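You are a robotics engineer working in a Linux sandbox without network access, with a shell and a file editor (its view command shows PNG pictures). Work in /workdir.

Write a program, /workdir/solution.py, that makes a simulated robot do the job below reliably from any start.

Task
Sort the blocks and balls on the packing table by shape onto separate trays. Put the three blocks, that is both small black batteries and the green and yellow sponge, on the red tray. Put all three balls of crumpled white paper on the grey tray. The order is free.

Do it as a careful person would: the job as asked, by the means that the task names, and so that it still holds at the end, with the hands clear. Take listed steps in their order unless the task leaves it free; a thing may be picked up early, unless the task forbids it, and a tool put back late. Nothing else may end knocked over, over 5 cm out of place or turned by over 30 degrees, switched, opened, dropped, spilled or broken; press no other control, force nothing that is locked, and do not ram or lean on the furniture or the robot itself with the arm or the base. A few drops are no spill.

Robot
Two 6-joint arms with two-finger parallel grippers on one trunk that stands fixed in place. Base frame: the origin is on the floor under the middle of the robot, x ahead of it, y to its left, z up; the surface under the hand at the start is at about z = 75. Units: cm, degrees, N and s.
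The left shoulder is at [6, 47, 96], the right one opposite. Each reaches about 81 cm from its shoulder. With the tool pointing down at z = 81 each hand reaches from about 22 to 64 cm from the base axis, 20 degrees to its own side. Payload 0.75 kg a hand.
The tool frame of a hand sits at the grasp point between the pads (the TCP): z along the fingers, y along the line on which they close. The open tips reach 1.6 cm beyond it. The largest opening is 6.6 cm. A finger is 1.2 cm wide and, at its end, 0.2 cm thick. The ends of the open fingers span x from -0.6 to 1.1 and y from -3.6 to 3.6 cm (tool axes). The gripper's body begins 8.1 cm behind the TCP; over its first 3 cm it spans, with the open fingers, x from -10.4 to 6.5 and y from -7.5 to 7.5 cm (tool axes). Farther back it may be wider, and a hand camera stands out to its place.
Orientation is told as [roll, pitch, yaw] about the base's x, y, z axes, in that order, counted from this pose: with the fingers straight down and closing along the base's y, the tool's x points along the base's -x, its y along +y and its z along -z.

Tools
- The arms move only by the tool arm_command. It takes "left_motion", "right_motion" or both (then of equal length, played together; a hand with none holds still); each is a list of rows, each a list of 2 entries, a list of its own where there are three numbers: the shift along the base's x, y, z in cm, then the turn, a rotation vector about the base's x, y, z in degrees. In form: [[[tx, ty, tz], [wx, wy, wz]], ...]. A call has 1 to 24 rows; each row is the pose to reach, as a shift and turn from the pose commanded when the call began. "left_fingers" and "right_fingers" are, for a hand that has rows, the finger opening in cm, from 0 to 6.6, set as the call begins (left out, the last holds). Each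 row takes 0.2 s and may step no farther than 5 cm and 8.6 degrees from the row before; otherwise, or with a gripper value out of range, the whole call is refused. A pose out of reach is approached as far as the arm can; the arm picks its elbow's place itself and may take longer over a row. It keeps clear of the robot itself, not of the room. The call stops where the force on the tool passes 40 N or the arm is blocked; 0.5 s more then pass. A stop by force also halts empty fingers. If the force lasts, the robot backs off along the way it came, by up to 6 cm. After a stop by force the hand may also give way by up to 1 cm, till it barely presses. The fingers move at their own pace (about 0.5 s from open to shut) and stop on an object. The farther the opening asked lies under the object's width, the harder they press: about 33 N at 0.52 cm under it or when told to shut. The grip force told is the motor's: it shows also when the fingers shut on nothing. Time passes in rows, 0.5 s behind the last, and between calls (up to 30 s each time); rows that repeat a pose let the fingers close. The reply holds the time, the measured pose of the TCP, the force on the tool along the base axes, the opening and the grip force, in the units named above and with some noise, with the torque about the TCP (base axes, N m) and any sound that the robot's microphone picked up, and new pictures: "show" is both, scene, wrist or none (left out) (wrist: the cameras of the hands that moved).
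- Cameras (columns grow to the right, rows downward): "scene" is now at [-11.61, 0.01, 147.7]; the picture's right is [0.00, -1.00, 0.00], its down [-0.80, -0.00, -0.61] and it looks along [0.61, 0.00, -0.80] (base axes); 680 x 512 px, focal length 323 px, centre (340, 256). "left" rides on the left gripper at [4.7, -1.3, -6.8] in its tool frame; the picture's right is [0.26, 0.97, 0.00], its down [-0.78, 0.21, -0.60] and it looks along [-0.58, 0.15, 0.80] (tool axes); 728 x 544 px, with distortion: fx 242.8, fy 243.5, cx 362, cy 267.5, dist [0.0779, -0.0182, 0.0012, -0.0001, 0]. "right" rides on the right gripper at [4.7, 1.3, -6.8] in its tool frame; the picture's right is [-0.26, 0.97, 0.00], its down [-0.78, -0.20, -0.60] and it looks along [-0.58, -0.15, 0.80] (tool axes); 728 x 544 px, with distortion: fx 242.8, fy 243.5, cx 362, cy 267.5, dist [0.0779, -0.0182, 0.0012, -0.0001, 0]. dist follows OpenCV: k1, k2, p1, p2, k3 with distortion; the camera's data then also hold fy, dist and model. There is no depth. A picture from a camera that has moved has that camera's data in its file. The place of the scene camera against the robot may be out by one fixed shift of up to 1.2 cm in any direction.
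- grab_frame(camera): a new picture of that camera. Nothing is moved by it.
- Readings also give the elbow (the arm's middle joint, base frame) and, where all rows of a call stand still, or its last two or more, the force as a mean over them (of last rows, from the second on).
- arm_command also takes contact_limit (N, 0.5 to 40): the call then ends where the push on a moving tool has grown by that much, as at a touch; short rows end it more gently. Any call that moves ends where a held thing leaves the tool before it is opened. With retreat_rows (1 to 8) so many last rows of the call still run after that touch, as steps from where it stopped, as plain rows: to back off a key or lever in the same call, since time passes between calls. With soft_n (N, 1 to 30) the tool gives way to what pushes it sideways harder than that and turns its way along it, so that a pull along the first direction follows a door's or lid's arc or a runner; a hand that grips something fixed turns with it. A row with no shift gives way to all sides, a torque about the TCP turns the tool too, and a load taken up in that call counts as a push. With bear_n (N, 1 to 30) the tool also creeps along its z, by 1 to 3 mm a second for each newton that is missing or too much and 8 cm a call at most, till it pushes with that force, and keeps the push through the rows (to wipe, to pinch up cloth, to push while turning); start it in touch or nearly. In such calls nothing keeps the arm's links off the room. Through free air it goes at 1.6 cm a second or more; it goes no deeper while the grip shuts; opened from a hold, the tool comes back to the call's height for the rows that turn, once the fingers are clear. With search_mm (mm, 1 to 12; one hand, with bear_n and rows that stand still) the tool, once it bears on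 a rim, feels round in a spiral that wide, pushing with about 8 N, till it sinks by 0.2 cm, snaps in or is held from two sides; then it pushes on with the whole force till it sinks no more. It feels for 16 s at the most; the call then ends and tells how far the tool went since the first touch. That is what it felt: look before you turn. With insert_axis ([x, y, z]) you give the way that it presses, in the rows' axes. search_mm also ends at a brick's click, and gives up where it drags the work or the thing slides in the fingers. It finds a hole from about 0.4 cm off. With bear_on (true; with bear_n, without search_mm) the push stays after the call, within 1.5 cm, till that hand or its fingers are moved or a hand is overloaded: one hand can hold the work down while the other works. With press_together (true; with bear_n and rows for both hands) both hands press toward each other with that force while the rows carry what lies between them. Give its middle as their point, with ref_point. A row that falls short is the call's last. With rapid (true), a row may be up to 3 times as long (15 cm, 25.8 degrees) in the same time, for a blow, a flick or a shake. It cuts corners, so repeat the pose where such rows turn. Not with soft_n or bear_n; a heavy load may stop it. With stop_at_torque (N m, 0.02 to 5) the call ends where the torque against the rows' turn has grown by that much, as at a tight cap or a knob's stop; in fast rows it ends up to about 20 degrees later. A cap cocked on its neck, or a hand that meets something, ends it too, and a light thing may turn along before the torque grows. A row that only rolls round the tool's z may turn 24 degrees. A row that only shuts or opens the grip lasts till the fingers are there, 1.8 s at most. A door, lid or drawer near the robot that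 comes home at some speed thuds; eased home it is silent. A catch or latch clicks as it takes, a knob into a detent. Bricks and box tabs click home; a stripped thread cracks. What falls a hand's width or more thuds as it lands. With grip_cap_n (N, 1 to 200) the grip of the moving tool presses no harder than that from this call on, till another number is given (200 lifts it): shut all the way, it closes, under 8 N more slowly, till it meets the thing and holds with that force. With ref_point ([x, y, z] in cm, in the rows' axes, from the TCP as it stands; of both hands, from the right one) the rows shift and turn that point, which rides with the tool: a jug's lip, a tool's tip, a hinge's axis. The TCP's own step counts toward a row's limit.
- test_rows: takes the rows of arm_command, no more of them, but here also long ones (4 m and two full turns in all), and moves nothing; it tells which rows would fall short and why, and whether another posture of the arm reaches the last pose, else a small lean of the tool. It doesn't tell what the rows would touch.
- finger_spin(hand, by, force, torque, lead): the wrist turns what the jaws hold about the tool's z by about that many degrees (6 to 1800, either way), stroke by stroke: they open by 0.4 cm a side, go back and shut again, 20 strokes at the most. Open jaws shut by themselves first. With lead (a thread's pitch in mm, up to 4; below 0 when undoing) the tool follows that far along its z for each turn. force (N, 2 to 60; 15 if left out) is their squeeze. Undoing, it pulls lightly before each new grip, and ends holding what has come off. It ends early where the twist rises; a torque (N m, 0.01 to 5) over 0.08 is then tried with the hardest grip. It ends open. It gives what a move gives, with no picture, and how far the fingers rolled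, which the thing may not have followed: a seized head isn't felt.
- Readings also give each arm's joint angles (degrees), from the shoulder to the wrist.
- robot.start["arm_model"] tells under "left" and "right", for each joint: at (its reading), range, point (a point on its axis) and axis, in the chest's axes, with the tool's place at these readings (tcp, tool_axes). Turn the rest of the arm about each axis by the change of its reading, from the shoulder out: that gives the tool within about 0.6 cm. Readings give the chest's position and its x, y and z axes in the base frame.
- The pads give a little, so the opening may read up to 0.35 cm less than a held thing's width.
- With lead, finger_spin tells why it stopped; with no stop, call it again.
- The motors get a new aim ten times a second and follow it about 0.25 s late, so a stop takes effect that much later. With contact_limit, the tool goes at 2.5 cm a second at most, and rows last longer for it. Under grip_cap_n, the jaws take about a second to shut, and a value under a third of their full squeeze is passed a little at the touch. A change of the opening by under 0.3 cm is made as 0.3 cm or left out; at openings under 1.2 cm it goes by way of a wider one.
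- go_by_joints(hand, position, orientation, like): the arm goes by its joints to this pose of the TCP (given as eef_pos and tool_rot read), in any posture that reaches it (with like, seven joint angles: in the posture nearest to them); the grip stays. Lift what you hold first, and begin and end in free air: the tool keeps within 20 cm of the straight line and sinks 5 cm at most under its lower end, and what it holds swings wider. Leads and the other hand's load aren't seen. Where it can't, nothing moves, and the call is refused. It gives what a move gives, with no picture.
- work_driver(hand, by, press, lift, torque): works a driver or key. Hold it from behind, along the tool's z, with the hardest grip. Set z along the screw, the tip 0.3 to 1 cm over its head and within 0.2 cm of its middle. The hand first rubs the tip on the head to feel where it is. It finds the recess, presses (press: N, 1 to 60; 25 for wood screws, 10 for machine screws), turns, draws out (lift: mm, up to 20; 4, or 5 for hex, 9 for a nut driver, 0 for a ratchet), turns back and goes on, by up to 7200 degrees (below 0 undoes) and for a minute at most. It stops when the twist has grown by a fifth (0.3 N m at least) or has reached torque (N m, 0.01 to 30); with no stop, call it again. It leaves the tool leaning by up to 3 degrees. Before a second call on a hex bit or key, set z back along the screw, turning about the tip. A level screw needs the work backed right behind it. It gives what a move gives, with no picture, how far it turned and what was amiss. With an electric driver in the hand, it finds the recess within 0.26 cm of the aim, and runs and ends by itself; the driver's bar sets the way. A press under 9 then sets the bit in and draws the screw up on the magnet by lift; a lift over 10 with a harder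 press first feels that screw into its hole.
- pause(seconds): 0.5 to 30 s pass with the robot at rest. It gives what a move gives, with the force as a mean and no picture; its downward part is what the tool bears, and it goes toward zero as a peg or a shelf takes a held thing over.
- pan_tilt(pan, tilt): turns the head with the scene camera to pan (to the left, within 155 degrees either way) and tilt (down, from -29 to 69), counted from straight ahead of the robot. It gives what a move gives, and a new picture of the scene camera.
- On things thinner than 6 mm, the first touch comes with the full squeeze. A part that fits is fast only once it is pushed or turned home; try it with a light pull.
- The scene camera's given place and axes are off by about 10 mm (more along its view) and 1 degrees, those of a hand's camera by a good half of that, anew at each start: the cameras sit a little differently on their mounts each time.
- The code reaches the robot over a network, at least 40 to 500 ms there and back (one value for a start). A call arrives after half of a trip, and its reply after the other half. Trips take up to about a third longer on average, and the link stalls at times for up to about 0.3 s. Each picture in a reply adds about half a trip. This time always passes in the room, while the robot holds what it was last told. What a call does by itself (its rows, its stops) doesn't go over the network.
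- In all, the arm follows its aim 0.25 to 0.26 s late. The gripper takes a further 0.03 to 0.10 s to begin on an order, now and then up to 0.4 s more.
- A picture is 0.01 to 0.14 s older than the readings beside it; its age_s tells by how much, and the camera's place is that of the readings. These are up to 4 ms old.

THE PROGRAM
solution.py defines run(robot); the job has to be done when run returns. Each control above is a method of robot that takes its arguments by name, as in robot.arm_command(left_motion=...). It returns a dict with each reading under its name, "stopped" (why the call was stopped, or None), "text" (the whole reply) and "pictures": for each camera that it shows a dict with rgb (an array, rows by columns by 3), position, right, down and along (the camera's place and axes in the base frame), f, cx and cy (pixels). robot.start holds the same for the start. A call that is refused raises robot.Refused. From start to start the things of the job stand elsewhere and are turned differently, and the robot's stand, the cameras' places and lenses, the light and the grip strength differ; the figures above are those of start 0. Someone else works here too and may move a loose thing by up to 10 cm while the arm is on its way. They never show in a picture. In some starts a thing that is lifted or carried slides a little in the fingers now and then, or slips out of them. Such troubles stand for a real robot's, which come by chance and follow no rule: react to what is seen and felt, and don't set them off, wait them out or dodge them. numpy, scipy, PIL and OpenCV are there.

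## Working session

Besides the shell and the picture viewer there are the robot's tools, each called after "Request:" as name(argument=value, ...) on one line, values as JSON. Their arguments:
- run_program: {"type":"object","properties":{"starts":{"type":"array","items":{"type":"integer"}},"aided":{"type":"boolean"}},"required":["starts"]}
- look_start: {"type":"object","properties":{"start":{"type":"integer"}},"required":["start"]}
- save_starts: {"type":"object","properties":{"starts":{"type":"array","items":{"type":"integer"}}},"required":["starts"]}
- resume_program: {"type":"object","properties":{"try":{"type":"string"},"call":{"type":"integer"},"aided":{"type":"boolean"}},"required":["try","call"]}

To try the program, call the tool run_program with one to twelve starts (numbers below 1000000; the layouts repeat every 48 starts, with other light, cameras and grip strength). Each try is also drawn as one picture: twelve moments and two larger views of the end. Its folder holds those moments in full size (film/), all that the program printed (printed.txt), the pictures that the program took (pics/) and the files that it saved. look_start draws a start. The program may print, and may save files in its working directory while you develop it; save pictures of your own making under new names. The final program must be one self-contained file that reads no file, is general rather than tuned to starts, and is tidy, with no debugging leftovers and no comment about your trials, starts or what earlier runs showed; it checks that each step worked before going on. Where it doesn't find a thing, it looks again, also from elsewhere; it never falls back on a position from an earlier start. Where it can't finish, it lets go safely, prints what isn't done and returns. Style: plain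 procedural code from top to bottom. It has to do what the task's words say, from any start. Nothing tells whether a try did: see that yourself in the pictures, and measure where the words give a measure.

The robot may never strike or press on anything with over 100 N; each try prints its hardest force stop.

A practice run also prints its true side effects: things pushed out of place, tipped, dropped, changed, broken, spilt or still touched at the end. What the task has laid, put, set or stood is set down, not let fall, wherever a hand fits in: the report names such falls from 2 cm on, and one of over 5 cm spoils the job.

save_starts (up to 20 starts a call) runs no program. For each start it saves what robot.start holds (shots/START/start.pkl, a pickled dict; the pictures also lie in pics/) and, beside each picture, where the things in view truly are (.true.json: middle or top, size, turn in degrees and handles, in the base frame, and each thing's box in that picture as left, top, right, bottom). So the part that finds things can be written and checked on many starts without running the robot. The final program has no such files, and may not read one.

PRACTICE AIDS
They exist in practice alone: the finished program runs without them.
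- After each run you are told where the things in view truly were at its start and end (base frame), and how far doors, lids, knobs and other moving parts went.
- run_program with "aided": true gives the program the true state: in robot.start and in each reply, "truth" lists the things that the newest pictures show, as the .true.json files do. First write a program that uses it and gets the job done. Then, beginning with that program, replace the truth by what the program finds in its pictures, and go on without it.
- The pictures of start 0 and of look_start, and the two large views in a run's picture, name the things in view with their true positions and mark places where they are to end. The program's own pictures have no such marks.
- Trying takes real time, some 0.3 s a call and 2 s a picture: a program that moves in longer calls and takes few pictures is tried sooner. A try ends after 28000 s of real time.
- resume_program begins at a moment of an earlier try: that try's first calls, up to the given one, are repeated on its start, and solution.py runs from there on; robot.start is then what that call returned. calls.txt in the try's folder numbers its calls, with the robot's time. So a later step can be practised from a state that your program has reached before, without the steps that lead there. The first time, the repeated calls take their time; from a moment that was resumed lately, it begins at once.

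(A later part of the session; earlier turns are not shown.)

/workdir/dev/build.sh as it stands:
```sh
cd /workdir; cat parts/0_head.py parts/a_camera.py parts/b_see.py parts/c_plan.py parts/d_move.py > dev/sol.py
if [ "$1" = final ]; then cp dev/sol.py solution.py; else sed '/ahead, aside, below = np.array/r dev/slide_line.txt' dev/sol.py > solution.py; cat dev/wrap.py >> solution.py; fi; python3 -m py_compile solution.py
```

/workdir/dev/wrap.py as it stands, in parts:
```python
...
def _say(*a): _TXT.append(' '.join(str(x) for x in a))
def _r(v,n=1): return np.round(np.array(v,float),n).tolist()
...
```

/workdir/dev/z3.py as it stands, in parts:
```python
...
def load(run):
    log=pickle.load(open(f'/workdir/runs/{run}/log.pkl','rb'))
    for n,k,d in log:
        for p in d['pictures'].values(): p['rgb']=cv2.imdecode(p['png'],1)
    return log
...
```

Request:
run_program(starts=[1070,1071,1072,1073,1074,1075,1076,1077,1078,1079,1080,1081])

```text
start 1070: the program ran to its end; ended at 448 s after 279 calls; force stops 0; side effects: none; picture: runs/083_start1070/film.png
truly, at the start (base frame, cm): printer battery middle [28.8, -22.8, 76.5], turned -35.0 degrees; red tray top [58.5, -13.4, 75.3], turned 98.0 degrees; printer battery middle [39.5, 6.3, 76.5], turned 14.0 degrees; sponge middle [45.2, -38.4, 76.6]; crumpled wrapper middle [26.4, 9.8, 77.0], turned -165.0 degrees; grey tray top [58.0, 11.5, 75.4], turned -90.0 degrees; paper ball middle [28.3, -8.4, 77.2], turned -145.0 degrees; paper ball middle [40.0, 31.0, 77.2], turned 96.0 degrees; green pass sticker middle [50.0, 25.1, 75.1], turned -90.0 degrees; grey tray middle [58.0, 11.5, 76.5], turned -90.0 degrees; green pass sticker middle [55.0, 25.5, 75.1], turned -80.0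 degrees; sticker sheet middle [55.0, 25.5, 75.0], turned -86.0 degrees; green pass sticker middle [60.0, 25.8, 75.1], turned -70.0 degrees; parcel scale tare button middle [48.8, 39.0, 76.9], slid to -0.0 (shut 0.0, open 0.2); red tray middle [58.5, -13.4, 77.5], turned 98.0 degrees; marker pen middle [71.0, 27.0, 75.9], turned -70.0 degrees
truly, at the end (base frame, cm): printer battery middle [47.6, -11.6, 76.9], turned -51.0 degrees; red tray top [58.5, -13.4, 75.3], turned 98.0 degrees; printer battery middle [57.3, -14.8, 76.9], turned -49.0 degrees; sponge middle [55.5, -8.2, 77.0]; crumpled wrapper middle [52.9, 8.4, 77.4], turned -7.0 degrees; grey tray top [57.7, 11.7, 75.4], turned -90.0 degrees; paper ball middle [59.0, 14.9, 77.7], turned -127.0 degrees; paper ball middle [51.6, 15.1, 77.7], turned 60.0 degrees; mailer box right flap middle [61.7, -52.4, 82.6], turned to 152.0 degrees (shut 0.0, open 180.0); parcel scale middle [59.5, 46.5, 75.9], turned -90.0 degrees; long wrapped lamp middle [61.8, -46.2, 77.4], turned -88.0 degrees; long wrapped lamp middle [61.1, -41.5, 77.4], turned -88.0 degrees; short wrapped lamp middle [59.3, -37.3, 77.4], turned -88.0 degrees; mailer box middle [60.9, -39.2, 78.0], turned -88.0 degrees; green pass sticker middle [50.0, 25.1, 75.1], turned -90.0 degrees; long wrapped lamp middle [60.6, -32.3, 77.4], turned -89.0 degrees
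truly, parts that move: parcel scale tare button slides from 0 (shut) to 2 (open) mm: -0 at the start, -0 to -0 on the way, -0 at the end; mailer box left flap turns from 0 (shut) to 180 (open) degrees: 180.1 at the start, 180.1 to 180.1 on the way, 180.1 at the end; mailer box right flap turns from 0 (shut) to 180 (open) degrees: 152 at the start, 152 to 152 on the way, 152 at the end; mailer box lid turns from 0 (shut) to 180 (open) degrees: 180.4 at the start, 180.4 to 180.4 on the way, 180.4 at the end
Done: the blocks are on the red tray, the balls on the grey tray.

start 1071: the program ran to its end; ended at 413 s after 247 calls; force stops 0; side effects: none; picture: runs/083_start1071/film.png
truly, at the start (base frame, cm): printer battery middle [26.1, -14.6, 76.5], turned -153.0 degrees; red tray top [67.9, -13.5, 75.3], turned -80.0 degrees; printer battery middle [30.5, 10.8, 76.5], turned 180.0 degrees; sponge middle [39.3, -31.6, 76.6]; crumpled wrapper middle [35.9, 21.9, 77.0], turned 105.0 degrees; grey tray top [63.0, 11.5, 75.4], turned -90.0 degrees; paper ball middle [35.5, -0.7, 77.2], turned 6.0 degrees; paper ball middle [41.7, 35.2, 77.2], turned 28.0 degrees; mailer box left flap middle [65.7, -25.4, 80.8], turned to 180.1 degrees (shut 0.0, open 180.0); red tray middle [67.9, -13.5, 77.5], turned -80.0 degrees; long wrapped lamp middle [65.6, -32.3, 77.4], turned -89.0 degrees; short wrapped lamp middle [64.3, -37.3, 77.4], turned -88.0 degrees; green pass sticker middle [55.0, 25.1, 75.1], turned -90.0 degrees; mailer box middle [65.9, -39.2, 78.0], turned -88.0 degrees; long wrapped lamp middle [66.1, -41.5, 77.4], turned -88.0 degrees; parcel scale tare button middle [53.8, 39.0, 76.9], slid to -0.0 (shut 0.0, open 0.2)
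truly, at the end (base frame, cm): printer battery middle [58.2, -16.7, 76.9], turned 101.0 degrees; red tray top [67.9, -13.5, 75.3], turned -81.0 degrees; printer battery middle [56.2, -9.6, 76.9], turned 101.0 degrees; sponge middle [67.2, -12.1, 77.0]; crumpled wrapper middle [58.8, 16.2, 77.4], turned 153.0 degrees; grey tray top [62.9, 11.5, 75.4], turned -90.0 degrees; paper ball middle [56.9, 8.2, 77.7], turned 18.0 degrees; paper ball middle [65.6, 14.9, 77.7], turned 20.0 degrees; mailer box right flap middle [66.7, -52.4, 82.6], turned to 152.0 degrees (shut 0.0, open 180.0); parcel scale middle [64.5, 46.5, 75.9], turned -90.0 degrees; long wrapped lamp middle [66.8, -46.2, 77.4], turned -88.0 degrees; short wrapped lamp middle [64.3, -37.3, 77.4], turned -88.0 degrees; long wrapped lamp middle [66.1, -41.5, 77.4], turned -88.0 degrees; mailer box middle [65.9, -39.2, 78.0], turned -88.0 degrees
truly, parts that move: mailer box left flap turns from 0 (shut) to 180 (open) degrees: 180.1 at the start, 180.1 to 180.1 on the way, 180.1 at the end; parcel scale tare button slides from 0 (shut) to 2 (open) mm: -0 at the start, -0 to -0 on the way, -0 at the end; mailer box right flap turns from 0 (shut) to 180 (open) degrees: 152 at the start, 152 to 152 on the way, 152 at the end; mailer box lid turns from 0 (shut) to 180 (open) degrees: 180.4 at the start, 180.4 to 180.4 on the way, 180.4 at the end
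Done: the blocks are on the red tray, the balls on the grey tray.

start 1072: the program ran to its end; ended at 394 s after 268 calls; force stops 0; side effects: none; picture: runs/083_start1072/film.png
truly, at the start (base frame, cm): printer battery middle [31.7, -12.9, 76.5], turned -8.0 degrees; red tray top [60.0, -10.0, 75.3], turned -90.0 degrees; printer battery middle [26.6, 14.0, 76.5], turned -136.0 degrees; sponge middle [41.0, -38.7, 76.6]; crumpled wrapper middle [41.2, 9.7, 77.0], turned 101.0 degrees; grey tray top [58.0, 11.5, 75.4], turned -90.0 degrees; paper ball middle [32.6, 1.8, 77.2], turned -76.0 degrees; paper ball middle [30.8, 29.9, 77.2], turned -123.0 degrees; green pass sticker middle [50.0, 25.1, 75.1], turned -90.0 degrees; grey tray middle [58.0, 11.5, 76.5], turned -90.0 degrees; green pass sticker middle [55.0, 25.5, 75.1], turned -80.0 degrees; sticker sheet middle [55.0, 25.5, 75.0], turned -86.0 degrees; mailer box left flap middle [60.7, -25.4, 80.8], turned to 180.1 degrees (shut 0.0, open 180.0); red tray middle [60.0, -10.0, 77.5], turned -90.0 degrees; green pass sticker middle [60.0, 25.8, 75.1], turned -70.0 degrees; long wrapped lamp middle [60.6, -32.3, 77.4], turned -89.0 degrees
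truly, at the end (base frame, cm): printer battery middle [49.5, -15.4, 76.9], turned -92.0 degrees; red tray top [60.0, -10.0, 75.3], turned -90.0 degrees; printer battery middle [50.4, -7.0, 76.9], turned 137.0 degrees; sponge middle [58.8, -11.9, 77.0]; crumpled wrapper middle [52.4, 7.4, 77.4], turned 158.0 degrees; grey tray top [58.0, 11.5, 75.4], turned -90.0 degrees; paper ball middle [60.8, 14.9, 77.7], turned -64.0 degrees; paper ball middle [51.8, 16.3, 77.7], turned -101.0 degrees; mailer box right flap middle [61.7, -52.4, 82.6], turned to 152.0 degrees (shut 0.0, open 180.0); long wrapped lamp middle [61.8, -46.2, 77.4], turned -88.0 degrees; parcel scale middle [59.5, 46.5, 75.9], turned -90.0 degrees; long wrapped lamp middle [61.1, -41.5, 77.4], turned -88.0 degrees; short wrapped lamp middle [59.3, -37.3, 77.4], turned -88.0 degrees; mailer box middle [60.9, -39.2, 78.0], turned -88.0 degrees; long wrapped lamp middle [60.6, -32.3, 77.4], turned -89.0 degrees; green pass sticker middle [50.0, 25.1, 75.1], turned -90.0 degrees
truly, parts that move: mailer box left flap turns from 0 (shut) to 180 (open) degrees: 180.1 at the start, 180.1 to 180.1 on the way, 180.1 at the end; mailer box right flap turns from 0 (shut) to 180 (open) degrees: 152 at the start, 152 to 152 on the way, 152 at the end; parcel scale tare button slides from 0 (shut) to 2 (open) mm: -0 at the start, -0 to -0 on the way, -0 at the end; mailer box lid turns from 0 (shut) to 180 (open) degrees: 180.4 at the start, 180.4 to 180.4 on the way, 180.4 at the end
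Done: the blocks are on the red tray, the balls on the grey tray.

start 1073: the program ran to its end; ended at 360 s after 220 calls; force stops 0; side effects: sponge was let fall 2 cm into its place; picture: runs/083_start1073/film.png
truly, at the start (base frame, cm): printer battery middle [22.9, -19.6, 76.5], turned 142.0 degrees; red tray top [60.0, -15.0, 75.3], turned -90.0 degrees; printer battery middle [37.9, -0.3, 76.5], turned -94.0 degrees; sponge middle [25.5, -41.1, 76.6]; crumpled wrapper middle [31.2, 9.6, 77.0], turned 63.0 degrees; grey tray top [58.0, 6.5, 75.4], turned -90.0 degrees; paper ball middle [29.1, -2.5, 77.2], turned -102.0 degrees; paper ball middle [27.9, 21.3, 77.2], turned 52.0 degrees; green pass sticker middle [50.0, 20.1, 75.1], turned -90.0 degrees; grey tray middle [58.0, 6.5, 76.5], turned -90.0 degrees; mailer box left flap middle [60.7, -30.4, 80.8], turned to 180.1 degrees (shut 0.0, open 180.0); green pass sticker middle [55.0, 20.5, 75.1], turned -80.0 degrees; sticker sheet middle [55.0, 20.5, 75.0], turned -86.0 degrees; long wrapped lamp middle [60.6, -37.3, 77.4], turned -89.0 degrees; green pass sticker middle [60.0, 20.8, 75.1], turned -70.0 degrees; short wrapped lamp middle [59.3, -42.3, 77.4], turned -88.0 degrees
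truly, at the end (base frame, cm): printer battery middle [47.2, -19.2, 76.9], turned 174.0 degrees; red tray top [59.4, -15.3, 75.3], turned -90.0 degrees; printer battery middle [49.1, -11.3, 76.9], turned -96.0 degrees; sponge middle [57.4, -18.4, 77.0]; crumpled wrapper middle [59.8, 9.9, 77.4], turned 129.0 degrees; grey tray top [58.0, 6.5, 75.4], turned -90.0 degrees; paper ball middle [53.0, 2.7, 77.7], turned -96.0 degrees; paper ball middle [51.4, 10.5, 77.7], turned 37.0 degrees; mailer box right flap middle [61.7, -57.4, 82.6], turned to 152.0 degrees (shut 0.0, open 180.0); short wrapped lamp middle [59.3, -42.3, 77.4], turned -88.0 degrees; long wrapped lamp middle [61.1, -46.5, 77.4], turned -88.0 degrees; long wrapped lamp middle [61.8, -51.2, 77.4], turned -88.0 degrees; mailer box middle [60.9, -44.2, 78.0], turned -88.0 degrees; parcel scale middle [59.5, 41.5, 75.9], turned -90.0 degrees; long wrapped lamp middle [60.6, -37.3, 77.4], turned -89.0 degrees; mailer box left flap middle [60.7, -30.4, 80.8], turned to 180.1 degrees (shut 0.0, open 180.0)
truly, parts that move: mailer box left flap turns from 0 (shut) to 180 (open) degrees: 180.1 at the start, 180.1 to 180.1 on the way, 180.1 at the end; parcel scale tare button slides from 0 (shut) to 2 (open) mm: -0 at the start, -0 to -0 on the way, -0 at the end; mailer box right flap turns from 0 (shut) to 180 (open) degrees: 152 at the start, 152 to 152 on the way, 152 at the end; mailer box lid turns from 0 (shut) to 180 (open) degrees: 180.4 at the start, 180.4 to 180.4 on the way, 180.4 at the end
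Done: the blocks are on the red tray, the balls on the grey tray.

start 1074: the program ran to its end; ended at 486 s after 286 calls; force stops 0; side effects: none; picture: runs/083_start1074/film.png
truly, at the start (base frame, cm): printer battery middle [24.4, -15.7, 76.5], turned -76.0 degrees; red tray top [55.0, -5.0, 75.3], turned -90.0 degrees; printer battery middle [21.4, 17.0, 76.5], turned 100.0 degrees; sponge middle [30.5, -26.7, 76.6]; crumpled wrapper middle [24.0, 30.7, 77.0], turned 13.0 degrees; grey tray top [53.0, 16.5, 75.4], turned -90.0 degrees; paper ball middle [22.5, 4.0, 77.2], turned 109.0 degrees; paper ball middle [26.4, 39.8, 77.2], turned -1.0 degrees; mailer box right flap middle [56.7, -47.4, 82.6], turned to 152.0 degrees (shut 0.0, open 180.0); parcel scale tare button middle [43.7, 44.1, 76.9], slid to -0.0 (shut 0.0, open 0.2); green pass sticker middle [45.0, 30.1, 75.1], turned -90.0 degrees; green pass sticker middle [50.0, 30.5, 75.1], turned -80.0 degrees; sticker sheet middle [50.0, 30.5, 75.0], turned -86.0 degrees; green pass sticker middle [55.0, 30.8, 75.1], turned -70.0 degrees; long wrapped lamp middle [56.8, -41.1, 77.4], turned -88.0 degrees; long wrapped lamp middle [56.1, -36.5, 77.4], turned -88.0 degrees
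truly, at the end (base frame, cm): printer battery middle [44.1, -9.2, 76.9], turned 0.0 degrees; red tray top [55.0, -5.0, 75.3], turned -90.0 degrees; printer battery middle [44.1, -1.6, 76.9], turned -116.0 degrees; sponge middle [54.3, -8.0, 77.0]; crumpled wrapper middle [49.9, 12.9, 77.4], turned -6.0 degrees; grey tray top [53.0, 16.5, 75.4], turned -90.0 degrees; paper ball middle [47.7, 19.2, 77.7], turned 64.0 degrees; paper ball middle [56.4, 19.9, 77.7], turned -20.0 degrees; parcel scale tare button middle [43.7, 44.1, 76.9], slid to -0.0 (shut 0.0, open 0.2); mailer box right flap middle [56.7, -47.4, 82.6], turned to 152.0 degrees (shut 0.0, open 180.0); parcel scale middle [54.5, 51.5, 75.9], turned -90.0 degrees; long wrapped lamp middle [56.8, -41.1, 77.4], turned -88.0 degrees; long wrapped lamp middle [56.1, -36.5, 77.4], turned -88.0 degrees; green pass sticker middle [45.0, 30.1, 75.1], turned -90.0 degrees; blue bin middle [60.0, -68.2, 81.5], turned -96.0 degrees; short wrapped lamp middle [54.3, -32.3, 77.4], turned -88.0 degrees
truly, parts that move: mailer box right flap turns from 0 (shut) to 180 (open) degrees: 152 at the start, 152 to 152 on the way, 152 at the end; parcel scale tare button slides from 0 (shut) to 2 (open) mm: -0 at the start, -0 to -0 on the way, -0 at the end; mailer box left flap turns from 0 (shut) to 180 (open) degrees: 180.1 at the start, 180.1 to 180.1 on the way, 180.1 at the end
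Done: the blocks are on the red tray, the balls on the grey tray.

start 1075: the program ran to its end; ended at 361 s after 244 calls; force stops 0; side effects: sponge was let fall 3 cm into its place; picture: runs/083_start1075/film.png
truly, at the start (base frame, cm): printer battery middle [23.7, -3.3, 76.5], turned -132.0 degrees; red tray top [61.3, -8.6, 75.3], turned 94.0 degrees; printer battery middle [24.1, 10.6, 76.5], turned 14.0 degrees; sponge middle [32.2, -21.2, 76.6]; crumpled wrapper middle [28.4, 23.2, 77.0], turned 9.0 degrees; grey tray top [58.0, 16.5, 75.4], turned -90.0 degrees; paper ball middle [33.2, 3.4, 77.2], turned 102.0 degrees; paper ball middle [38.2, 19.0, 77.2], turned 165.0 degrees; green pass sticker middle [50.0, 30.1, 75.1], turned -90.0 degrees; grey tray middle [58.0, 16.5, 76.5], turned -90.0 degrees; green pass sticker middle [55.0, 30.5, 75.1], turned -80.0 degrees; sticker sheet middle [55.0, 30.5, 75.0], turned -86.0 degrees; green pass sticker middle [60.0, 30.8, 75.1], turned -70.0 degrees; mailer box left flap middle [60.7, -20.4, 80.8], turned to 180.1 degrees (shut 0.0, open 180.0); parcel scale tare button middle [48.7, 44.1, 76.9], slid to -0.0 (shut 0.0, open 0.2); red tray middle [61.3, -8.6, 77.5], turned 94.0 degrees
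truly, at the end (base frame, cm): printer battery middle [50.7, -11.2, 76.9], turned 109.0 degrees; red tray top [61.3, -8.6, 75.3], turned 94.0 degrees; printer battery middle [50.7, -3.0, 76.9], turned -56.0 degrees; sponge middle [59.9, -5.9, 77.0]; crumpled wrapper middle [52.8, 13.0, 77.4], turned -1.0 degrees; grey tray top [58.0, 16.5, 75.4], turned -90.0 degrees; paper ball middle [59.3, 19.9, 77.7], turned 99.0 degrees; paper ball middle [51.3, 20.4, 77.7], turned 133.0 degrees; mailer box right flap middle [61.7, -47.4, 82.6], turned to 152.0 degrees (shut 0.0, open 180.0); parcel scale middle [59.5, 51.5, 75.9], turned -90.0 degrees; green pass sticker middle [50.0, 30.1, 75.1], turned -90.0 degrees; long wrapped lamp middle [61.8, -41.1, 77.4], turned -88.0 degrees; long wrapped lamp middle [61.1, -36.5, 77.4], turned -88.0 degrees; green pass sticker middle [55.0, 30.5, 75.1], turned -80.0 degrees; sticker sheet middle [55.0, 30.5, 75.0], turned -86.0 degrees; blue bin middle [65.0, -68.2, 81.5], turned -96.0 degrees
truly, parts that move: mailer box left flap turns from 0 (shut) to 180 (open) degrees: 180.1 at the start, 180.1 to 180.1 on the way, 180.1 at the end; parcel scale tare button slides from 0 (shut) to 2 (open) mm: -0 at the start, -0 to -0 on the way, -0 at the end; mailer box right flap turns from 0 (shut) to 180 (open) degrees: 152 at the start, 152 to 152 on the way, 152 at the end
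Done: the blocks are on the red tray, the balls on the grey tray.

start 1076: the program ran to its end; ended at 381 s after 249 calls; force stops 0; side effects: none; picture: runs/083_start1076/film.png
truly, at the start (base frame, cm): printer battery middle [22.7, -11.2, 76.5], turned 109.0 degrees; red tray top [60.0, -5.0, 75.3], turned -90.0 degrees; printer battery middle [27.7, 8.3, 76.5], turned 147.0 degrees; sponge middle [30.4, -32.3, 76.6]; crumpled wrapper middle [35.8, 16.7, 77.0], turned -85.0 degrees; grey tray top [58.0, 16.5, 75.4], turned -90.0 degrees; paper ball middle [32.5, -1.1, 77.2], turned 28.0 degrees; paper ball middle [31.4, 39.8, 77.2], turned -158.0 degrees; green pass sticker middle [50.0, 30.1, 75.1], turned -90.0 degrees; grey tray middle [58.0, 16.5, 76.5], turned -90.0 degrees; green pass sticker middle [55.0, 30.5, 75.1], turned -80.0 degrees; sticker sheet middle [55.0, 30.5, 75.0], turned -86.0 degrees; mailer box left flap middle [60.7, -20.4, 80.8], turned to 180.1 degrees (shut 0.0, open 180.0); red tray middle [60.0, -5.0, 77.5], turned -90.0 degrees; green pass sticker middle [60.0, 30.8, 75.1], turned -70.0 degrees
truly, at the end (base frame, cm): printer battery middle [50.7, 0.3, 76.9], turned -57.0 degrees; red tray top [60.0, -5.0, 75.3], turned -90.0 degrees; printer battery middle [49.4, -9.2, 76.9], turned 79.0 degrees; sponge middle [59.1, -5.1, 77.0]; crumpled wrapper middle [53.2, 12.9, 77.4], turned 0.0 degrees; grey tray top [58.0, 16.5, 75.4], turned -90.0 degrees; paper ball middle [60.2, 20.5, 77.7], turned 31.0 degrees; paper ball middle [51.4, 21.3, 77.7], turned 166.0 degrees; mailer box right flap middle [61.7, -47.4, 82.6], turned to 152.0 degrees (shut 0.0, open 180.0); parcel scale middle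 [59.5, 51.5, 75.9], turned -90.0 degrees; green pass sticker middle [50.0, 30.1, 75.1], turned -90.0 degrees; long wrapped lamp middle [61.8, -41.1, 77.4], turned -88.0 degrees; long wrapped lamp middle [61.1, -36.5, 77.4], turned -88.0 degrees; green pass sticker middle [55.0, 30.5, 75.1], turned -80.0 degrees; sticker sheet middle [55.0, 30.5, 75.0], turned -86.0 degrees; short wrapped lamp middle [59.3, -32.3, 77.4], turned -88.0 degrees
truly, parts that move: mailer box left flap turns from 0 (shut) to 180 (open) degrees: 180.1 at the start, 180.1 to 180.1 on the way, 180.1 at the end; mailer box right flap turns from 0 (shut) to 180 (open) degrees: 152 at the start, 152 to 152 on the way, 152 at the end; parcel scale tare button slides from 0 (shut) to 2 (open) mm: -0 at the start, -0 to -0 on the way, -0 at the end; mailer box lid turns from 0 (shut) to 180 (open) degrees: 180.4 at the start, 180.4 to 180.4 on the way, 180.4 at the end
Done: the blocks are on the red tray, the balls on the grey tray.

start 1077: the program ran to its end; ended at 426 s after 263 calls; force stops 0; side effects: none; picture: runs/083_start1077/film.png
truly, at the start (base frame, cm): printer battery middle [23.2, -16.4, 76.5], turned 34.0 degrees; red tray top [60.0, -5.0, 75.3], turned -90.0 degrees; printer battery middle [28.2, 16.6, 76.5], turned 124.0 degrees; sponge middle [35.7, -26.1, 76.6]; crumpled wrapper middle [41.3, 16.1, 77.0], turned -98.0 degrees; grey tray top [58.0, 16.5, 75.4], turned -90.0 degrees; paper ball middle [30.2, 7.3, 77.2], turned 5.0 degrees; paper ball middle [37.9, 39.9, 77.2], turned -23.0 degrees; green pass sticker middle [50.0, 30.1, 75.1], turned -90.0 degrees; green pass sticker middle [55.0, 30.5, 75.1], turned -80.0 degrees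; sticker sheet middle [55.0, 30.5, 75.0], turned -86.0 degrees; grey tray middle [58.0, 16.5, 76.5], turned -90.0 degrees; parcel scale tare button middle [48.8, 44.0, 76.9], slid to -0.0 (shut 0.0, open 0.2); green pass sticker middle [60.0, 30.8, 75.1], turned -70.0 degrees; marker pen middle [71.0, 32.0, 75.9], turned -70.0 degrees; parcel scale middle [59.5, 51.5, 75.9], turned -90.0 degrees
truly, at the end (base frame, cm): printer battery middle [47.1, -11.2, 76.9], turned 1.0 degrees; red tray top [59.2, -5.3, 75.3], turned -90.0 degrees; printer battery middle [50.2, -2.5, 76.9], turned -139.0 degrees; sponge middle [56.0, -8.4, 77.0]; crumpled wrapper middle [53.2, 20.3, 77.4], turned -41.0 degrees; grey tray top [58.0, 16.5, 75.4], turned -90.0 degrees; paper ball middle [51.4, 11.8, 77.7], turned -6.0 degrees; paper ball middle [60.8, 19.5, 77.7], turned -60.0 degrees; parcel scale tare button middle [48.8, 44.0, 76.9], slid to -0.0 (shut 0.0, open 0.2); mailer box right flap middle [61.7, -47.4, 82.6], turned to 152.0 degrees (shut 0.0, open 180.0); parcel scale middle [59.5, 51.5, 75.9], turned -90.0 degrees; green pass sticker middle [50.0, 30.1, 75.1], turned -90.0 degrees; long wrapped lamp middle [61.8, -41.2, 77.4], turned -88.0 degrees; long wrapped lamp middle [61.1, -36.5, 77.4], turned -88.0 degrees; green pass sticker middle [55.0, 30.5, 75.1], turned -80.0 degrees; sticker sheet middle [55.0, 30.5, 75.0], turned -86.0 degrees
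truly, parts that move: parcel scale tare button slides from 0 (shut) to 2 (open) mm: -0 at the start, -0 to -0 on the way, -0 at the end; mailer box left flap turns from 0 (shut) to 180 (open) degrees: 180.1 at the start, 180.1 to 180.1 on the way, 180.1 at the end; mailer box right flap turns from 0 (shut) to 180 (open) degrees: 152 at the start, 152 to 152 on the way, 152 at the end
Done: the blocks are on the red tray, the balls on the grey tray.

start 1078: the program ran to its end; ended at 479 s after 278 calls; force stops 0; side effects: none; picture: runs/083_start1078/film.png
truly, at the start (base frame, cm): printer battery middle [29.8, -12.1, 76.5], turned -177.0 degrees; red tray top [60.0, -10.0, 75.3], turned -90.0 degrees; printer battery middle [38.0, 14.7, 76.5], turned 139.0 degrees; sponge middle [38.4, -37.2, 76.6]; crumpled wrapper middle [29.8, 14.2, 77.0], turned 81.0 degrees; grey tray top [58.0, 11.5, 75.4], turned -90.0 degrees; paper ball middle [26.1, 0.3, 77.2], turned -132.0 degrees; paper ball middle [37.8, 40.0, 77.2], turned 56.0 degrees; green pass sticker middle [50.0, 25.1, 75.1], turned -90.0 degrees; grey tray middle [58.0, 11.5, 76.5], turned -90.0 degrees; green pass sticker middle [55.0, 25.5, 75.1], turned -80.0 degrees; sticker sheet middle [55.0, 25.5, 75.0], turned -86.0 degrees; mailer box left flap middle [60.7, -25.4, 80.8], turned to 180.1 degrees (shut 0.0, open 180.0); parcel scale tare button middle [48.8, 39.0, 76.9], slid to -0.0 (shut 0.0, open 0.2); red tray middle [60.0, -10.0, 77.5], turned -90.0 degrees; green pass sticker middle [60.0, 25.8, 75.1], turned -70.0 degrees
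truly, at the end (base frame, cm): printer battery middle [49.6, -15.3, 76.9], turned 91.0 degrees; red tray top [60.0, -10.0, 75.3], turned -90.0 degrees; printer battery middle [49.7, -8.2, 76.9], turned 103.0 degrees; sponge middle [59.5, -12.4, 77.0]; crumpled wrapper middle [53.4, 8.5, 77.4], turned 145.0 degrees; grey tray top [58.0, 11.5, 75.4], turned -90.0 degrees; paper ball middle [52.6, 16.1, 77.7], turned 174.0 degrees; paper ball middle [62.0, 14.8, 77.7], turned 22.0 degrees; mailer box right flap middle [61.7, -52.4, 82.6], turned to 152.0 degrees (shut 0.0, open 180.0); long wrapped lamp middle [61.8, -46.2, 77.4], turned -88.0 degrees; parcel scale middle [59.5, 46.5, 75.9], turned -90.0 degrees; long wrapped lamp middle [61.1, -41.5, 77.4], turned -88.0 degrees; short wrapped lamp middle [59.3, -37.3, 77.4], turned -88.0 degrees; mailer box middle [60.9, -39.2, 78.0], turned -88.0 degrees; long wrapped lamp middle [60.6, -32.3, 77.4], turned -89.0 degrees; green pass sticker middle [50.0, 25.1, 75.1], turned -90.0 degrees
truly, parts that move: mailer box left flap turns from 0 (shut) to 180 (open) degrees: 180.1 at the start, 180.1 to 180.1 on the way, 180.1 at the end; parcel scale tare button slides from 0 (shut) to 2 (open) mm: -0 at the start, -0 to -0 on the way, -0 at the end; mailer box right flap turns from 0 (shut) to 180 (open) degrees: 152 at the start, 152 to 152 on the way, 152 at the end; mailer box lid turns from 0 (shut) to 180 (open) degrees: 180.4 at the start, 180.4 to 180.4 on the way, 180.4 at the end
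Done: the blocks are on the red tray, the balls on the grey tray.

start 1079: the program ran to its end; ended at 375 s after 259 calls; force stops 0; side effects: none; picture: runs/083_start1079/film.png
truly, at the start (base frame, cm): printer battery middle [27.9, -22.2, 76.5], turned 61.0 degrees; red tray top [60.0, -10.0, 75.3], turned -90.0 degrees; printer battery middle [25.7, 8.3, 76.5], turned 43.0 degrees; sponge middle [32.8, -36.6, 76.6]; crumpled wrapper middle [40.3, 18.5, 77.0], turned -100.0 degrees; grey tray top [58.0, 11.5, 75.4], turned -90.0 degrees; paper ball middle [34.5, -4.0, 77.2], turned -21.0 degrees; paper ball middle [32.6, 19.6, 77.2], turned 7.0 degrees; green pass sticker middle [50.0, 25.1, 75.1], turned -90.0 degrees; grey tray middle [58.0, 11.5, 76.5], turned -90.0 degrees; green pass sticker middle [55.0, 25.5, 75.1], turned -80.0 degrees; sticker sheet middle [55.0, 25.5, 75.0], turned -86.0 degrees; mailer box left flap middle [60.7, -25.4, 80.8], turned to 180.1 degrees (shut 0.0, open 180.0); green pass sticker middle [60.0, 25.8, 75.1], turned -70.0 degrees; parcel scale tare button middle [48.8, 39.0, 76.9], slid to -0.0 (shut 0.0, open 0.2); red tray middle [60.0, -10.0, 77.5], turned -90.0 degrees
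truly, at the end (base frame, cm): printer battery middle [49.2, -14.4, 76.9], turned -177.0 degrees; red tray top [60.0, -10.0, 75.3], turned -90.0 degrees; printer battery middle [49.6, -5.9, 76.9], turned -92.0 degrees; sponge middle [58.4, -12.9, 77.0]; crumpled wrapper middle [54.8, 9.5, 77.4], turned 0.0 degrees; grey tray top [58.0, 11.5, 75.4], turned -90.0 degrees; paper ball middle [61.4, 16.2, 77.7], turned -3.0 degrees; paper ball middle [53.0, 16.6, 77.7], turned -1.0 degrees; parcel scale tare button middle [48.8, 39.0, 76.9], slid to -0.0 (shut 0.0, open 0.2); mailer box right flap middle [61.7, -52.4, 82.6], turned to 152.0 degrees (shut 0.0, open 180.0); parcel scale middle [59.5, 46.5, 75.9], turned -90.0 degrees; long wrapped lamp middle [61.8, -46.2, 77.4], turned -88.0 degrees; long wrapped lamp middle [61.1, -41.5, 77.4], turned -88.0 degrees; short wrapped lamp middle [59.3, -37.3, 77.4], turned -88.0 degrees; mailer box middle [60.9, -39.2, 78.0], turned -88.0 degrees; green pass sticker middle [50.0, 25.1, 75.1], turned -90.0 degrees
truly, parts that move: mailer box left flap turns from 0 (shut) to 180 (open) degrees: 180.1 at the start, 180.1 to 180.1 on the way, 180.1 at the end; parcel scale tare button slides from 0 (shut) to 2 (open) mm: -0 at the start, -0 to -0 on the way, -0 at the end; mailer box right flap turns from 0 (shut) to 180 (open) degrees: 152 at the start, 152 to 152 on the way, 152 at the end; mailer box lid turns from 0 (shut) to 180 (open) degrees: 180.4 at the start, 180.4 to 180.4 on the way, 180.4 at the end
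Done: the blocks are on the red tray, the balls on the grey tray.

start 1080: the program ran to its end; ended at 502 s after 264 calls; force stops 0; side effects: none; picture: runs/083_start1080/film.png
truly, at the start (base frame, cm): printer battery middle [22.1, -16.9, 76.5], turned 110.0 degrees; red tray top [60.0, -15.0, 75.3], turned -90.0 degrees; printer battery middle [26.1, 5.6, 76.5], turned 119.0 degrees; sponge middle [37.6, -46.0, 76.6]; crumpled wrapper middle [39.3, 8.0, 77.0], turned -92.0 degrees; grey tray top [58.0, 6.5, 75.4], turned -90.0 degrees; paper ball middle [37.7, -2.4, 77.2], turned -82.0 degrees; paper ball middle [37.4, 33.8, 77.2], turned -48.0 degrees; mailer box right flap middle [61.7, -57.4, 82.6], turned to 152.0 degrees (shut 0.0, open 180.0); short wrapped lamp middle [59.3, -42.3, 77.4], turned -88.0 degrees; long wrapped lamp middle [61.1, -46.5, 77.4], turned -88.0 degrees; mailer box middle [61.0, -44.2, 78.0], turned -88.0 degrees; long wrapped lamp middle [61.8, -51.1, 77.4], turned -88.0 degrees; long wrapped lamp middle [60.6, -37.3, 77.4], turned -89.0 degrees; mailer box left flap middle [60.7, -30.4, 80.8], turned to 180.1 degrees (shut 0.0, open 180.0); green pass sticker middle [50.0, 20.1, 75.1], turned -90.0 degrees
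truly, at the end (base frame, cm): printer battery middle [50.3, -9.2, 76.9], turned -79.0 degrees; red tray top [60.0, -15.0, 75.3], turned -90.0 degrees; printer battery middle [47.8, -18.2, 76.9], turned 175.0 degrees; sponge middle [58.8, -17.3, 77.0]; crumpled wrapper middle [52.2, 10.5, 77.4], turned -47.0 degrees; grey tray top [58.0, 6.5, 75.4], turned -90.0 degrees; paper ball middle [52.8, 2.5, 77.7], turned -55.0 degrees; paper ball middle [59.0, 11.0, 77.7], turned -126.0 degrees; mailer box right flap middle [61.7, -57.4, 82.6], turned to 152.0 degrees (shut 0.0, open 180.0); short wrapped lamp middle [59.3, -42.3, 77.4], turned -88.0 degrees; long wrapped lamp middle [61.1, -46.5, 77.4], turned -88.0 degrees; long wrapped lamp middle [61.8, -51.1, 77.4], turned -88.0 degrees; mailer box middle [61.0, -44.2, 78.0], turned -88.0 degrees; parcel scale middle [59.5, 41.5, 75.9], turned -90.0 degrees; long wrapped lamp middle [60.6, -37.3, 77.4], turned -89.0 degrees; mailer box left flap middle [60.7, -30.4, 80.8], turned to 180.1 degrees (shut 0.0, open 180.0)
truly, parts that move: mailer box right flap turns from 0 (shut) to 180 (open) degrees: 152 at the start, 152 to 152 on the way, 152 at the end; mailer box left flap turns from 0 (shut) to 180 (open) degrees: 180.1 at the start, 180.1 to 180.1 on the way, 180.1 at the end; parcel scale tare button slides from 0 (shut) to 2 (open) mm: -0 at the start, -0 to -0 on the way, -0 at the end; mailer box lid turns from 0 (shut) to 180 (open) degrees: 180.4 at the start, 180.4 to 180.4 on the way, 180.4 at the end
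Done: the blocks are on the red tray, the balls on the grey tray.

start 1081: the program ran to its end; ended at 513 s after 424 calls; force stops 0; side effects: none; picture: runs/083_start1081/film.png
truly, at the start (base frame, cm): printer battery middle [29.8, -3.8, 76.5], turned -94.0 degrees; red tray top [65.0, 0.0, 75.3], turned -90.0 degrees; printer battery middle [30.4, 16.0, 76.5], turned -158.0 degrees; sponge middle [29.2, -21.7, 76.6]; crumpled wrapper middle [45.4, 36.0, 77.0], turned 87.0 degrees; grey tray top [63.0, 21.5, 75.4], turned -90.0 degrees; paper ball middle [33.1, 3.9, 77.2], turned 73.0 degrees; paper ball middle [36.3, 40.9, 77.2], turned -128.0 degrees; green pass sticker middle [55.0, 35.1, 75.1], turned -90.0 degrees; green pass sticker middle [60.0, 35.5, 75.1], turned -80.0 degrees; sticker sheet middle [60.0, 35.5, 75.0], turned -86.0 degrees; grey tray middle [63.0, 21.5, 76.5], turned -90.0 degrees; mailer box left flap middle [65.7, -15.4, 80.8], turned to 180.1 degrees (shut 0.0, open 180.0); red tray middle [65.0, 0.0, 77.5], turned -90.0 degrees; green pass sticker middle [65.0, 35.8, 75.1], turned -70.0 degrees; long wrapped lamp middle [65.6, -22.3, 77.4], turned -89.0 degrees
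truly, at the end (base frame, cm): printer battery middle [52.1, -5.0, 76.9], turned -4.0 degrees; red tray top [63.9, -0.5, 75.3], turned -91.0 degrees; printer battery middle [52.8, 3.2, 76.9], turned -98.0 degrees; sponge middle [61.4, -2.7, 77.0]; crumpled wrapper middle [57.8, 18.6, 77.4], turned 177.0 degrees; grey tray top [62.4, 21.1, 75.3], turned -90.0 degrees; paper ball middle [65.2, 24.6, 77.6], turned 97.0 degrees; paper ball middle [57.1, 25.8, 77.6], turned 176.0 degrees; green pass sticker middle [55.0, 35.1, 75.1], turned -90.0 degrees; mailer box right flap middle [66.7, -42.4, 82.6], turned to 152.0 degrees (shut 0.0, open 180.0); parcel scale middle [64.5, 56.5, 75.9], turned -90.0 degrees; green pass sticker middle [60.0, 35.5, 75.1], turned -80.0 degrees; sticker sheet middle [60.0, 35.5, 75.0], turned -86.0 degrees
truly, parts that move: mailer box left flap turns from 0 (shut) to 180 (open) degrees: 180.1 at the start, 180.1 to 180.1 on the way, 180.1 at the end; mailer box right flap turns from 0 (shut) to 180 (open) degrees: 152 at the start, 152 to 152 on the way, 152 at the end; parcel scale tare button slides from 0 (shut) to 2 (open) mm: -0 at the start, -0 to -0 on the way, -0 at the end
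Done: the blocks are on the red tray, the balls on the grey tray.
```

```bash
cd /workdir && cat dev/slide_line.txt; cat dev/tr.sh; grep -h -o "side effects.*" -r runs/*/printed.txt 2>/dev/null | head -3; ls runs/083_start1075; cat runs/083_start1075/calls.txt | sed -n 1,5p; grep -n "left_fingers\|right_fingers" runs/083_start1075/calls.txt | cut -c1-200 | head -60
```

```text
        _say("SLIDE", way, _r([ahead, aside, wrap(turn[0] - turn_of(job, hand)[0]), aim, 0, (sponge["at"] - before["at"]) @ inward[:2], sponge["top"] - position(job, hand)[2]], 2), _r([sponge["covered"], sponge["clash"]]), _true(job, hand))
# tr.sh run pattern [n]: trace from the n-th PLAN that matches to the next SURVEY
awk -v p="$2" -v n="${3:-1}" '/^PLAN/{on=($0~p)&&(++c==n)} /^SURVEY/{on=0} on' runs/$1/trace.txt | grep -v grab_frame | sed -E "s/\{'(left|right)_fingers': ([0-9.]+)\}/f\2/; s/, /,/g; s/ +$//" | cut -c1-${4:-190}
calls.txt
film
film.png
pics
printed.txt
solution.py
1 2.4 s arm_command
2 5.2 s arm_command
3 6.4 s pan_tilt
4 6.5 s grab_frame
5 11.0 s arm_command
```

```bash
cd /workdir && cat >> dev/wrap.py <<'E'
_cmd=command
def command(job,hand,rows,fingers=None,**o):
    r=_cmd(job,hand,rows,fingers,**o)
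    if job.get('watch'):
        t=[t for t in job['reply'].get('truth',[]) if t['name']=='sponge']
        if t: _say('WATCH',_r(t[0]['centre'],2),'top',t[0].get('top_z'),'corners z',_r(np.array(t[0]['corners'])[:,2],1))
    return r
_sd=set_down
def set_down(job,view,way,gripped):
    job['watch']=way['thing']['kind']=='sponge'
    r=_sd(job,view,way,gripped); job['watch']=False
    return r
E
sh dev/build.sh; python3 - <<'E'
import pickle
log=pickle.load(open('runs/082_start156/log.pkl','rb'))
print([ (n,len(d.get('truth',[]))) for n,k,d in log[:30]])
print([t for t in log[5][2]['truth'] if t['name']=='sponge'])
E
```

```text
[('start', 16), ('arm_command', 16), ('arm_command', 16), ('pan_tilt', 16), ('grab_frame', 16), ('arm_command', 16), ('grab_frame', 16), ('arm_command', 16), ('grab_frame', 16), ('arm_command', 16), ('arm_command', 16), ('grab_frame', 16), ('arm_command', 16), ('grab_frame', 16), ('arm_command', 16), ('grab_frame', 16), ('arm_command', 16), ('arm_command', 16), ('arm_command', 16), ('grab_frame', 16), ('arm_command', 16), ('grab_frame', 16), ('arm_command', 16), ('arm_command', 16), ('arm_command', 16), ('arm_command', 16), ('arm_command', 16), ('arm_command', 16), ('arm_command', 16), ('arm_command', 16)]
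[{'name': 'sponge', 'centre': [27.5, -28.2, 76.6], 'corners': [[32.6, -26.6, 76.7], [28.0, -22.8, 75.3], [22.4, -29.8, 75.3], [27.0, -33.6, 75.3]], 'top_z': 78.2}]
```

Request:
run_program(starts=[1073,1075,1061,1067], aided=true)

```text
start 1073: the program ran to its end; ended at 356 s after 218 calls; force stops 0; side effects: none; picture: runs/084_start1073/film.png
truly, at the start (base frame, cm): printer battery middle [22.9, -19.6, 76.5], turned 142.0 degrees; red tray top [60.0, -15.0, 75.3], turned -90.0 degrees; printer battery middle [37.9, -0.3, 76.5], turned -94.0 degrees; sponge middle [25.5, -41.1, 76.6]; crumpled wrapper middle [31.2, 9.6, 77.0], turned 63.0 degrees; grey tray top [58.0, 6.5, 75.4], turned -90.0 degrees; paper ball middle [29.1, -2.5, 77.2], turned -102.0 degrees; paper ball middle [27.9, 21.3, 77.2], turned 52.0 degrees; green pass sticker middle [50.0, 20.1, 75.1], turned -90.0 degrees; grey tray middle [58.0, 6.5, 76.5], turned -90.0 degrees; mailer box left flap middle [60.7, -30.4, 80.8], turned to 180.1 degrees (shut 0.0, open 180.0); green pass sticker middle [55.0, 20.5, 75.1], turned -80.0 degrees; sticker sheet middle [55.0, 20.5, 75.0], turned -86.0 degrees; long wrapped lamp middle [60.6, -37.3, 77.4], turned -89.0 degrees; green pass sticker middle [60.0, 20.8, 75.1], turned -70.0 degrees; short wrapped lamp middle [59.3, -42.3, 77.4], turned -88.0 degrees
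truly, at the end (base frame, cm): printer battery middle [48.9, -18.7, 76.9], turned 172.0 degrees; red tray top [60.0, -15.0, 75.3], turned -90.0 degrees; printer battery middle [49.1, -10.3, 76.9], turned -95.0 degrees; sponge middle [57.3, -18.9, 77.0]; crumpled wrapper middle [62.9, 9.5, 77.4], turned 144.0 degrees; grey tray top [58.0, 6.5, 75.4], turned -90.0 degrees; paper ball middle [52.7, 2.9, 77.7], turned -96.0 degrees; paper ball middle [52.2, 10.7, 77.7], turned 24.0 degrees; mailer box right flap middle [61.7, -57.4, 82.6], turned to 152.0 degrees (shut 0.0, open 180.0); short wrapped lamp middle [59.3, -42.3, 77.4], turned -88.0 degrees; long wrapped lamp middle [61.1, -46.5, 77.4], turned -88.0 degrees; long wrapped lamp middle [61.8, -51.2, 77.4], turned -88.0 degrees; mailer box middle [60.9, -44.2, 78.0], turned -88.0 degrees; parcel scale middle [59.5, 41.5, 75.9], turned -90.0 degrees; long wrapped lamp middle [60.6, -37.3, 77.4], turned -89.0 degrees; mailer box left flap middle [60.7, -30.4, 80.8], turned to 180.1 degrees (shut 0.0, open 180.0)
truly, parts that move: mailer box left flap turns from 0 (shut) to 180 (open) degrees: 180.1 at the start, 180.1 to 180.1 on the way, 180.1 at the end; parcel scale tare button slides from 0 (shut) to 2 (open) mm: -0 at the start, -0 to -0 on the way, -0 at the end; mailer box right flap turns from 0 (shut) to 180 (open) degrees: 152 at the start, 152 to 152 on the way, 152 at the end; mailer box lid turns from 0 (shut) to 180 (open) degrees: 180.4 at the start, 180.4 to 180.4 on the way, 180.4 at the end
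Done: the blocks are on the red tray, the balls on the grey tray.

start 1075: the program ran to its end; ended at 363 s after 245 calls; force stops 0; side effects: none; picture: runs/084_start1075/film.png
truly, at the start (base frame, cm): printer battery middle [23.7, -3.3, 76.5], turned -132.0 degrees; red tray top [61.3, -8.6, 75.3], turned 94.0 degrees; printer battery middle [24.1, 10.6, 76.5], turned 14.0 degrees; sponge middle [32.2, -21.2, 76.6]; crumpled wrapper middle [28.4, 23.2, 77.0], turned 9.0 degrees; grey tray top [58.0, 16.5, 75.4], turned -90.0 degrees; paper ball middle [33.2, 3.4, 77.2], turned 102.0 degrees; paper ball middle [38.2, 19.0, 77.2], turned 165.0 degrees; green pass sticker middle [50.0, 30.1, 75.1], turned -90.0 degrees; grey tray middle [58.0, 16.5, 76.5], turned -90.0 degrees; green pass sticker middle [55.0, 30.5, 75.1], turned -80.0 degrees; sticker sheet middle [55.0, 30.5, 75.0], turned -86.0 degrees; green pass sticker middle [60.0, 30.8, 75.1], turned -70.0 degrees; mailer box left flap middle [60.7, -20.4, 80.8], turned to 180.1 degrees (shut 0.0, open 180.0); parcel scale tare button middle [48.7, 44.1, 76.9], slid to -0.0 (shut 0.0, open 0.2); red tray middle [61.3, -8.6, 77.5], turned 94.0 degrees
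truly, at the end (base frame, cm): printer battery middle [50.4, -11.1, 76.9], turned 110.0 degrees; red tray top [61.3, -8.6, 75.3], turned 94.0 degrees; printer battery middle [50.2, -2.7, 76.9], turned -70.0 degrees; sponge middle [59.6, -8.7, 77.0]; crumpled wrapper middle [52.7, 12.9, 77.4], turned -5.0 degrees; grey tray top [58.0, 16.5, 75.4], turned -90.0 degrees; paper ball middle [51.5, 20.0, 77.7], turned 86.0 degrees; paper ball middle [59.3, 20.1, 77.7], turned 152.0 degrees; mailer box right flap middle [61.7, -47.4, 82.6], turned to 152.0 degrees (shut 0.0, open 180.0); parcel scale middle [59.5, 51.5, 75.9], turned -90.0 degrees; green pass sticker middle [50.0, 30.1, 75.1], turned -90.0 degrees; long wrapped lamp middle [61.8, -41.1, 77.4], turned -88.0 degrees; long wrapped lamp middle [61.1, -36.5, 77.4], turned -88.0 degrees; short wrapped lamp middle [59.3, -32.3, 77.4], turned -88.0 degrees; mailer box middle [61.0, -34.2, 78.0], turned -88.0 degrees; green pass sticker middle [55.0, 30.5, 75.1], turned -80.0 degrees
truly, parts that move: mailer box left flap turns from 0 (shut) to 180 (open) degrees: 180.1 at the start, 180.1 to 180.1 on the way, 180.1 at the end; parcel scale tare button slides from 0 (shut) to 2 (open) mm: -0 at the start, -0 to -0 on the way, -0 at the end; mailer box right flap turns from 0 (shut) to 180 (open) degrees: 152 at the start, 152 to 152 on the way, 152 at the end; mailer box lid turns from 0 (shut) to 180 (open) degrees: 180.4 at the start, 180.4 to 180.4 on the way, 180.4 at the end
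Done: the blocks are on the red tray, the balls on the grey tray.

start 1061: the program ran to its end; ended at 463 s after 308 calls; force stops 0; side effects: none; picture: runs/084_start1061/film.png
truly, at the start (base frame, cm): printer battery middle [28.1, -17.7, 76.5], turned 13.0 degrees; red tray top [64.3, -6.7, 75.3], turned -93.0 degrees; printer battery middle [27.6, 5.6, 76.5], turned -33.0 degrees; sponge middle [35.9, -31.1, 76.6]; crumpled wrapper middle [23.9, 20.1, 77.0], turned -66.0 degrees; grey tray top [58.0, 16.5, 75.4], turned -90.0 degrees; paper ball middle [38.4, -3.9, 77.2], turned -89.0 degrees; paper ball middle [40.3, 25.8, 77.2], turned 162.0 degrees; green pass sticker middle [50.0, 30.1, 75.1], turned -90.0 degrees; grey tray middle [58.0, 16.5, 76.5], turned -90.0 degrees; green pass sticker middle [55.0, 30.5, 75.1], turned -80.0 degrees; sticker sheet middle [55.0, 30.5, 75.0], turned -86.0 degrees; green pass sticker middle [60.0, 30.8, 75.1], turned -70.0 degrees; parcel scale tare button middle [48.7, 44.1, 76.9], slid to -0.0 (shut 0.0, open 0.2); red tray middle [64.3, -6.7, 77.5], turned -93.0 degrees; marker pen middle [71.0, 32.0, 75.9], turned -70.0 degrees
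truly, at the end (base frame, cm): printer battery middle [55.3, -2.5, 76.9], turned -61.0 degrees; red tray top [64.3, -6.7, 75.3], turned -93.0 degrees; printer battery middle [54.0, -10.3, 76.9], turned -90.0 degrees; sponge middle [64.1, -6.2, 77.0]; crumpled wrapper middle [54.1, 18.8, 77.4], turned -31.0 degrees; grey tray top [58.0, 16.5, 75.4], turned -90.0 degrees; paper ball middle [60.8, 13.2, 77.7], turned -73.0 degrees; paper ball middle [52.4, 11.7, 77.7], turned 132.0 degrees; mailer box right flap middle [61.7, -47.4, 82.6], turned to 152.0 degrees (shut 0.0, open 180.0); parcel scale middle [59.5, 51.5, 75.9], turned -90.0 degrees; green pass sticker middle [50.0, 30.1, 75.1], turned -90.0 degrees; long wrapped lamp middle [61.8, -41.1, 77.4], turned -88.0 degrees; green pass sticker middle [55.0, 30.5, 75.1], turned -80.0 degrees; sticker sheet middle [55.0, 30.5, 75.0], turned -86.0 degrees; long wrapped lamp middle [61.1, -36.5, 77.4], turned -88.0 degrees; short wrapped lamp middle [59.3, -32.3, 77.4], turned -88.0 degrees
truly, parts that move: parcel scale tare button slides from 0 (shut) to 2 (open) mm: -0 at the start, -0 to -0 on the way, -0 at the end; mailer box left flap turns from 0 (shut) to 180 (open) degrees: 180.1 at the start, 180.1 to 180.1 on the way, 180.1 at the end; mailer box right flap turns from 0 (shut) to 180 (open) degrees: 152 at the start, 152 to 152 on the way, 152 at the end; mailer box lid turns from 0 (shut) to 180 (open) degrees: 180.4 at the start, 180.4 to 180.4 on the way, 180.4 at the end
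Done: the blocks are on the red tray, the balls on the grey tray.

start 1067: the program ran to its end; ended at 398 s after 267 calls; force stops 0; side effects: none; picture: runs/084_start1067/film.png
truly, at the start (base frame, cm): printer battery middle [28.3, -26.6, 76.5], turned -3.0 degrees; red tray top [60.0, -10.0, 75.3], turned -90.0 degrees; printer battery middle [34.7, 14.1, 76.5], turned 116.0 degrees; sponge middle [38.4, -41.6, 76.6]; crumpled wrapper middle [28.8, 25.6, 77.0], turned 148.0 degrees; grey tray top [58.0, 11.5, 75.4], turned -90.0 degrees; paper ball middle [34.4, -5.7, 77.2], turned -116.0 degrees; paper ball middle [42.3, 26.6, 77.2], turned -172.0 degrees; red tray middle [60.0, -10.0, 77.5], turned -90.0 degrees; mailer box left flap middle [60.7, -25.4, 80.8], turned to 180.1 degrees (shut 0.0, open 180.0); grey tray middle [58.0, 11.5, 76.5], turned -90.0 degrees; long wrapped lamp middle [60.6, -32.3, 77.4], turned -89.0 degrees; green pass sticker middle [50.0, 25.1, 75.1], turned -90.0 degrees; short wrapped lamp middle [59.3, -37.3, 77.4], turned -88.0 degrees
truly, at the end (base frame, cm): printer battery middle [49.0, -13.5, 76.9], turned -3.0 degrees; red tray top [60.0, -10.0, 75.3], turned -90.0 degrees; printer battery middle [50.5, -4.7, 76.9], turned -78.0 degrees; sponge middle [58.3, -12.7, 77.0]; crumpled wrapper middle [53.7, 8.7, 77.4], turned 177.0 degrees; grey tray top [58.0, 11.5, 75.4], turned -90.0 degrees; paper ball middle [62.2, 15.3, 77.7], turned -88.0 degrees; paper ball middle [52.5, 16.5, 77.7], turned 148.0 degrees; parcel scale tare button middle [48.7, 39.1, 76.9], slid to -0.0 (shut 0.0, open 0.2); mailer box right flap middle [61.7, -52.4, 82.6], turned to 152.0 degrees (shut 0.0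, open 180.0); long wrapped lamp middle [61.8, -46.1, 77.4], turned -88.0 degrees; parcel scale middle [59.5, 46.5, 75.9], turned -90.0 degrees; long wrapped lamp middle [61.1, -41.5, 77.4], turned -88.0 degrees; short wrapped lamp middle [59.3, -37.3, 77.4], turned -88.0 degrees; mailer box middle [61.0, -39.2, 78.0], turned -88.0 degrees; long wrapped lamp middle [60.6, -32.3, 77.4], turned -89.0 degrees
truly, parts that move: mailer box left flap turns from 0 (shut) to 180 (open) degrees: 180.1 at the start, 180.1 to 180.1 on the way, 180.1 at the end; mailer box right flap turns from 0 (shut) to 180 (open) degrees: 152 at the start, 152 to 152 on the way, 152 at the end; parcel scale tare button slides from 0 (shut) to 2 (open) mm: -0 at the start, -0 to -0 on the way, -0 at the end; mailer box lid turns from 0 (shut) to 180 (open) degrees: 180.4 at the start, 180.4 to 180.4 on the way, 180.4 at the end
Done: the blocks are on the red tray, the balls on the grey tray.
```

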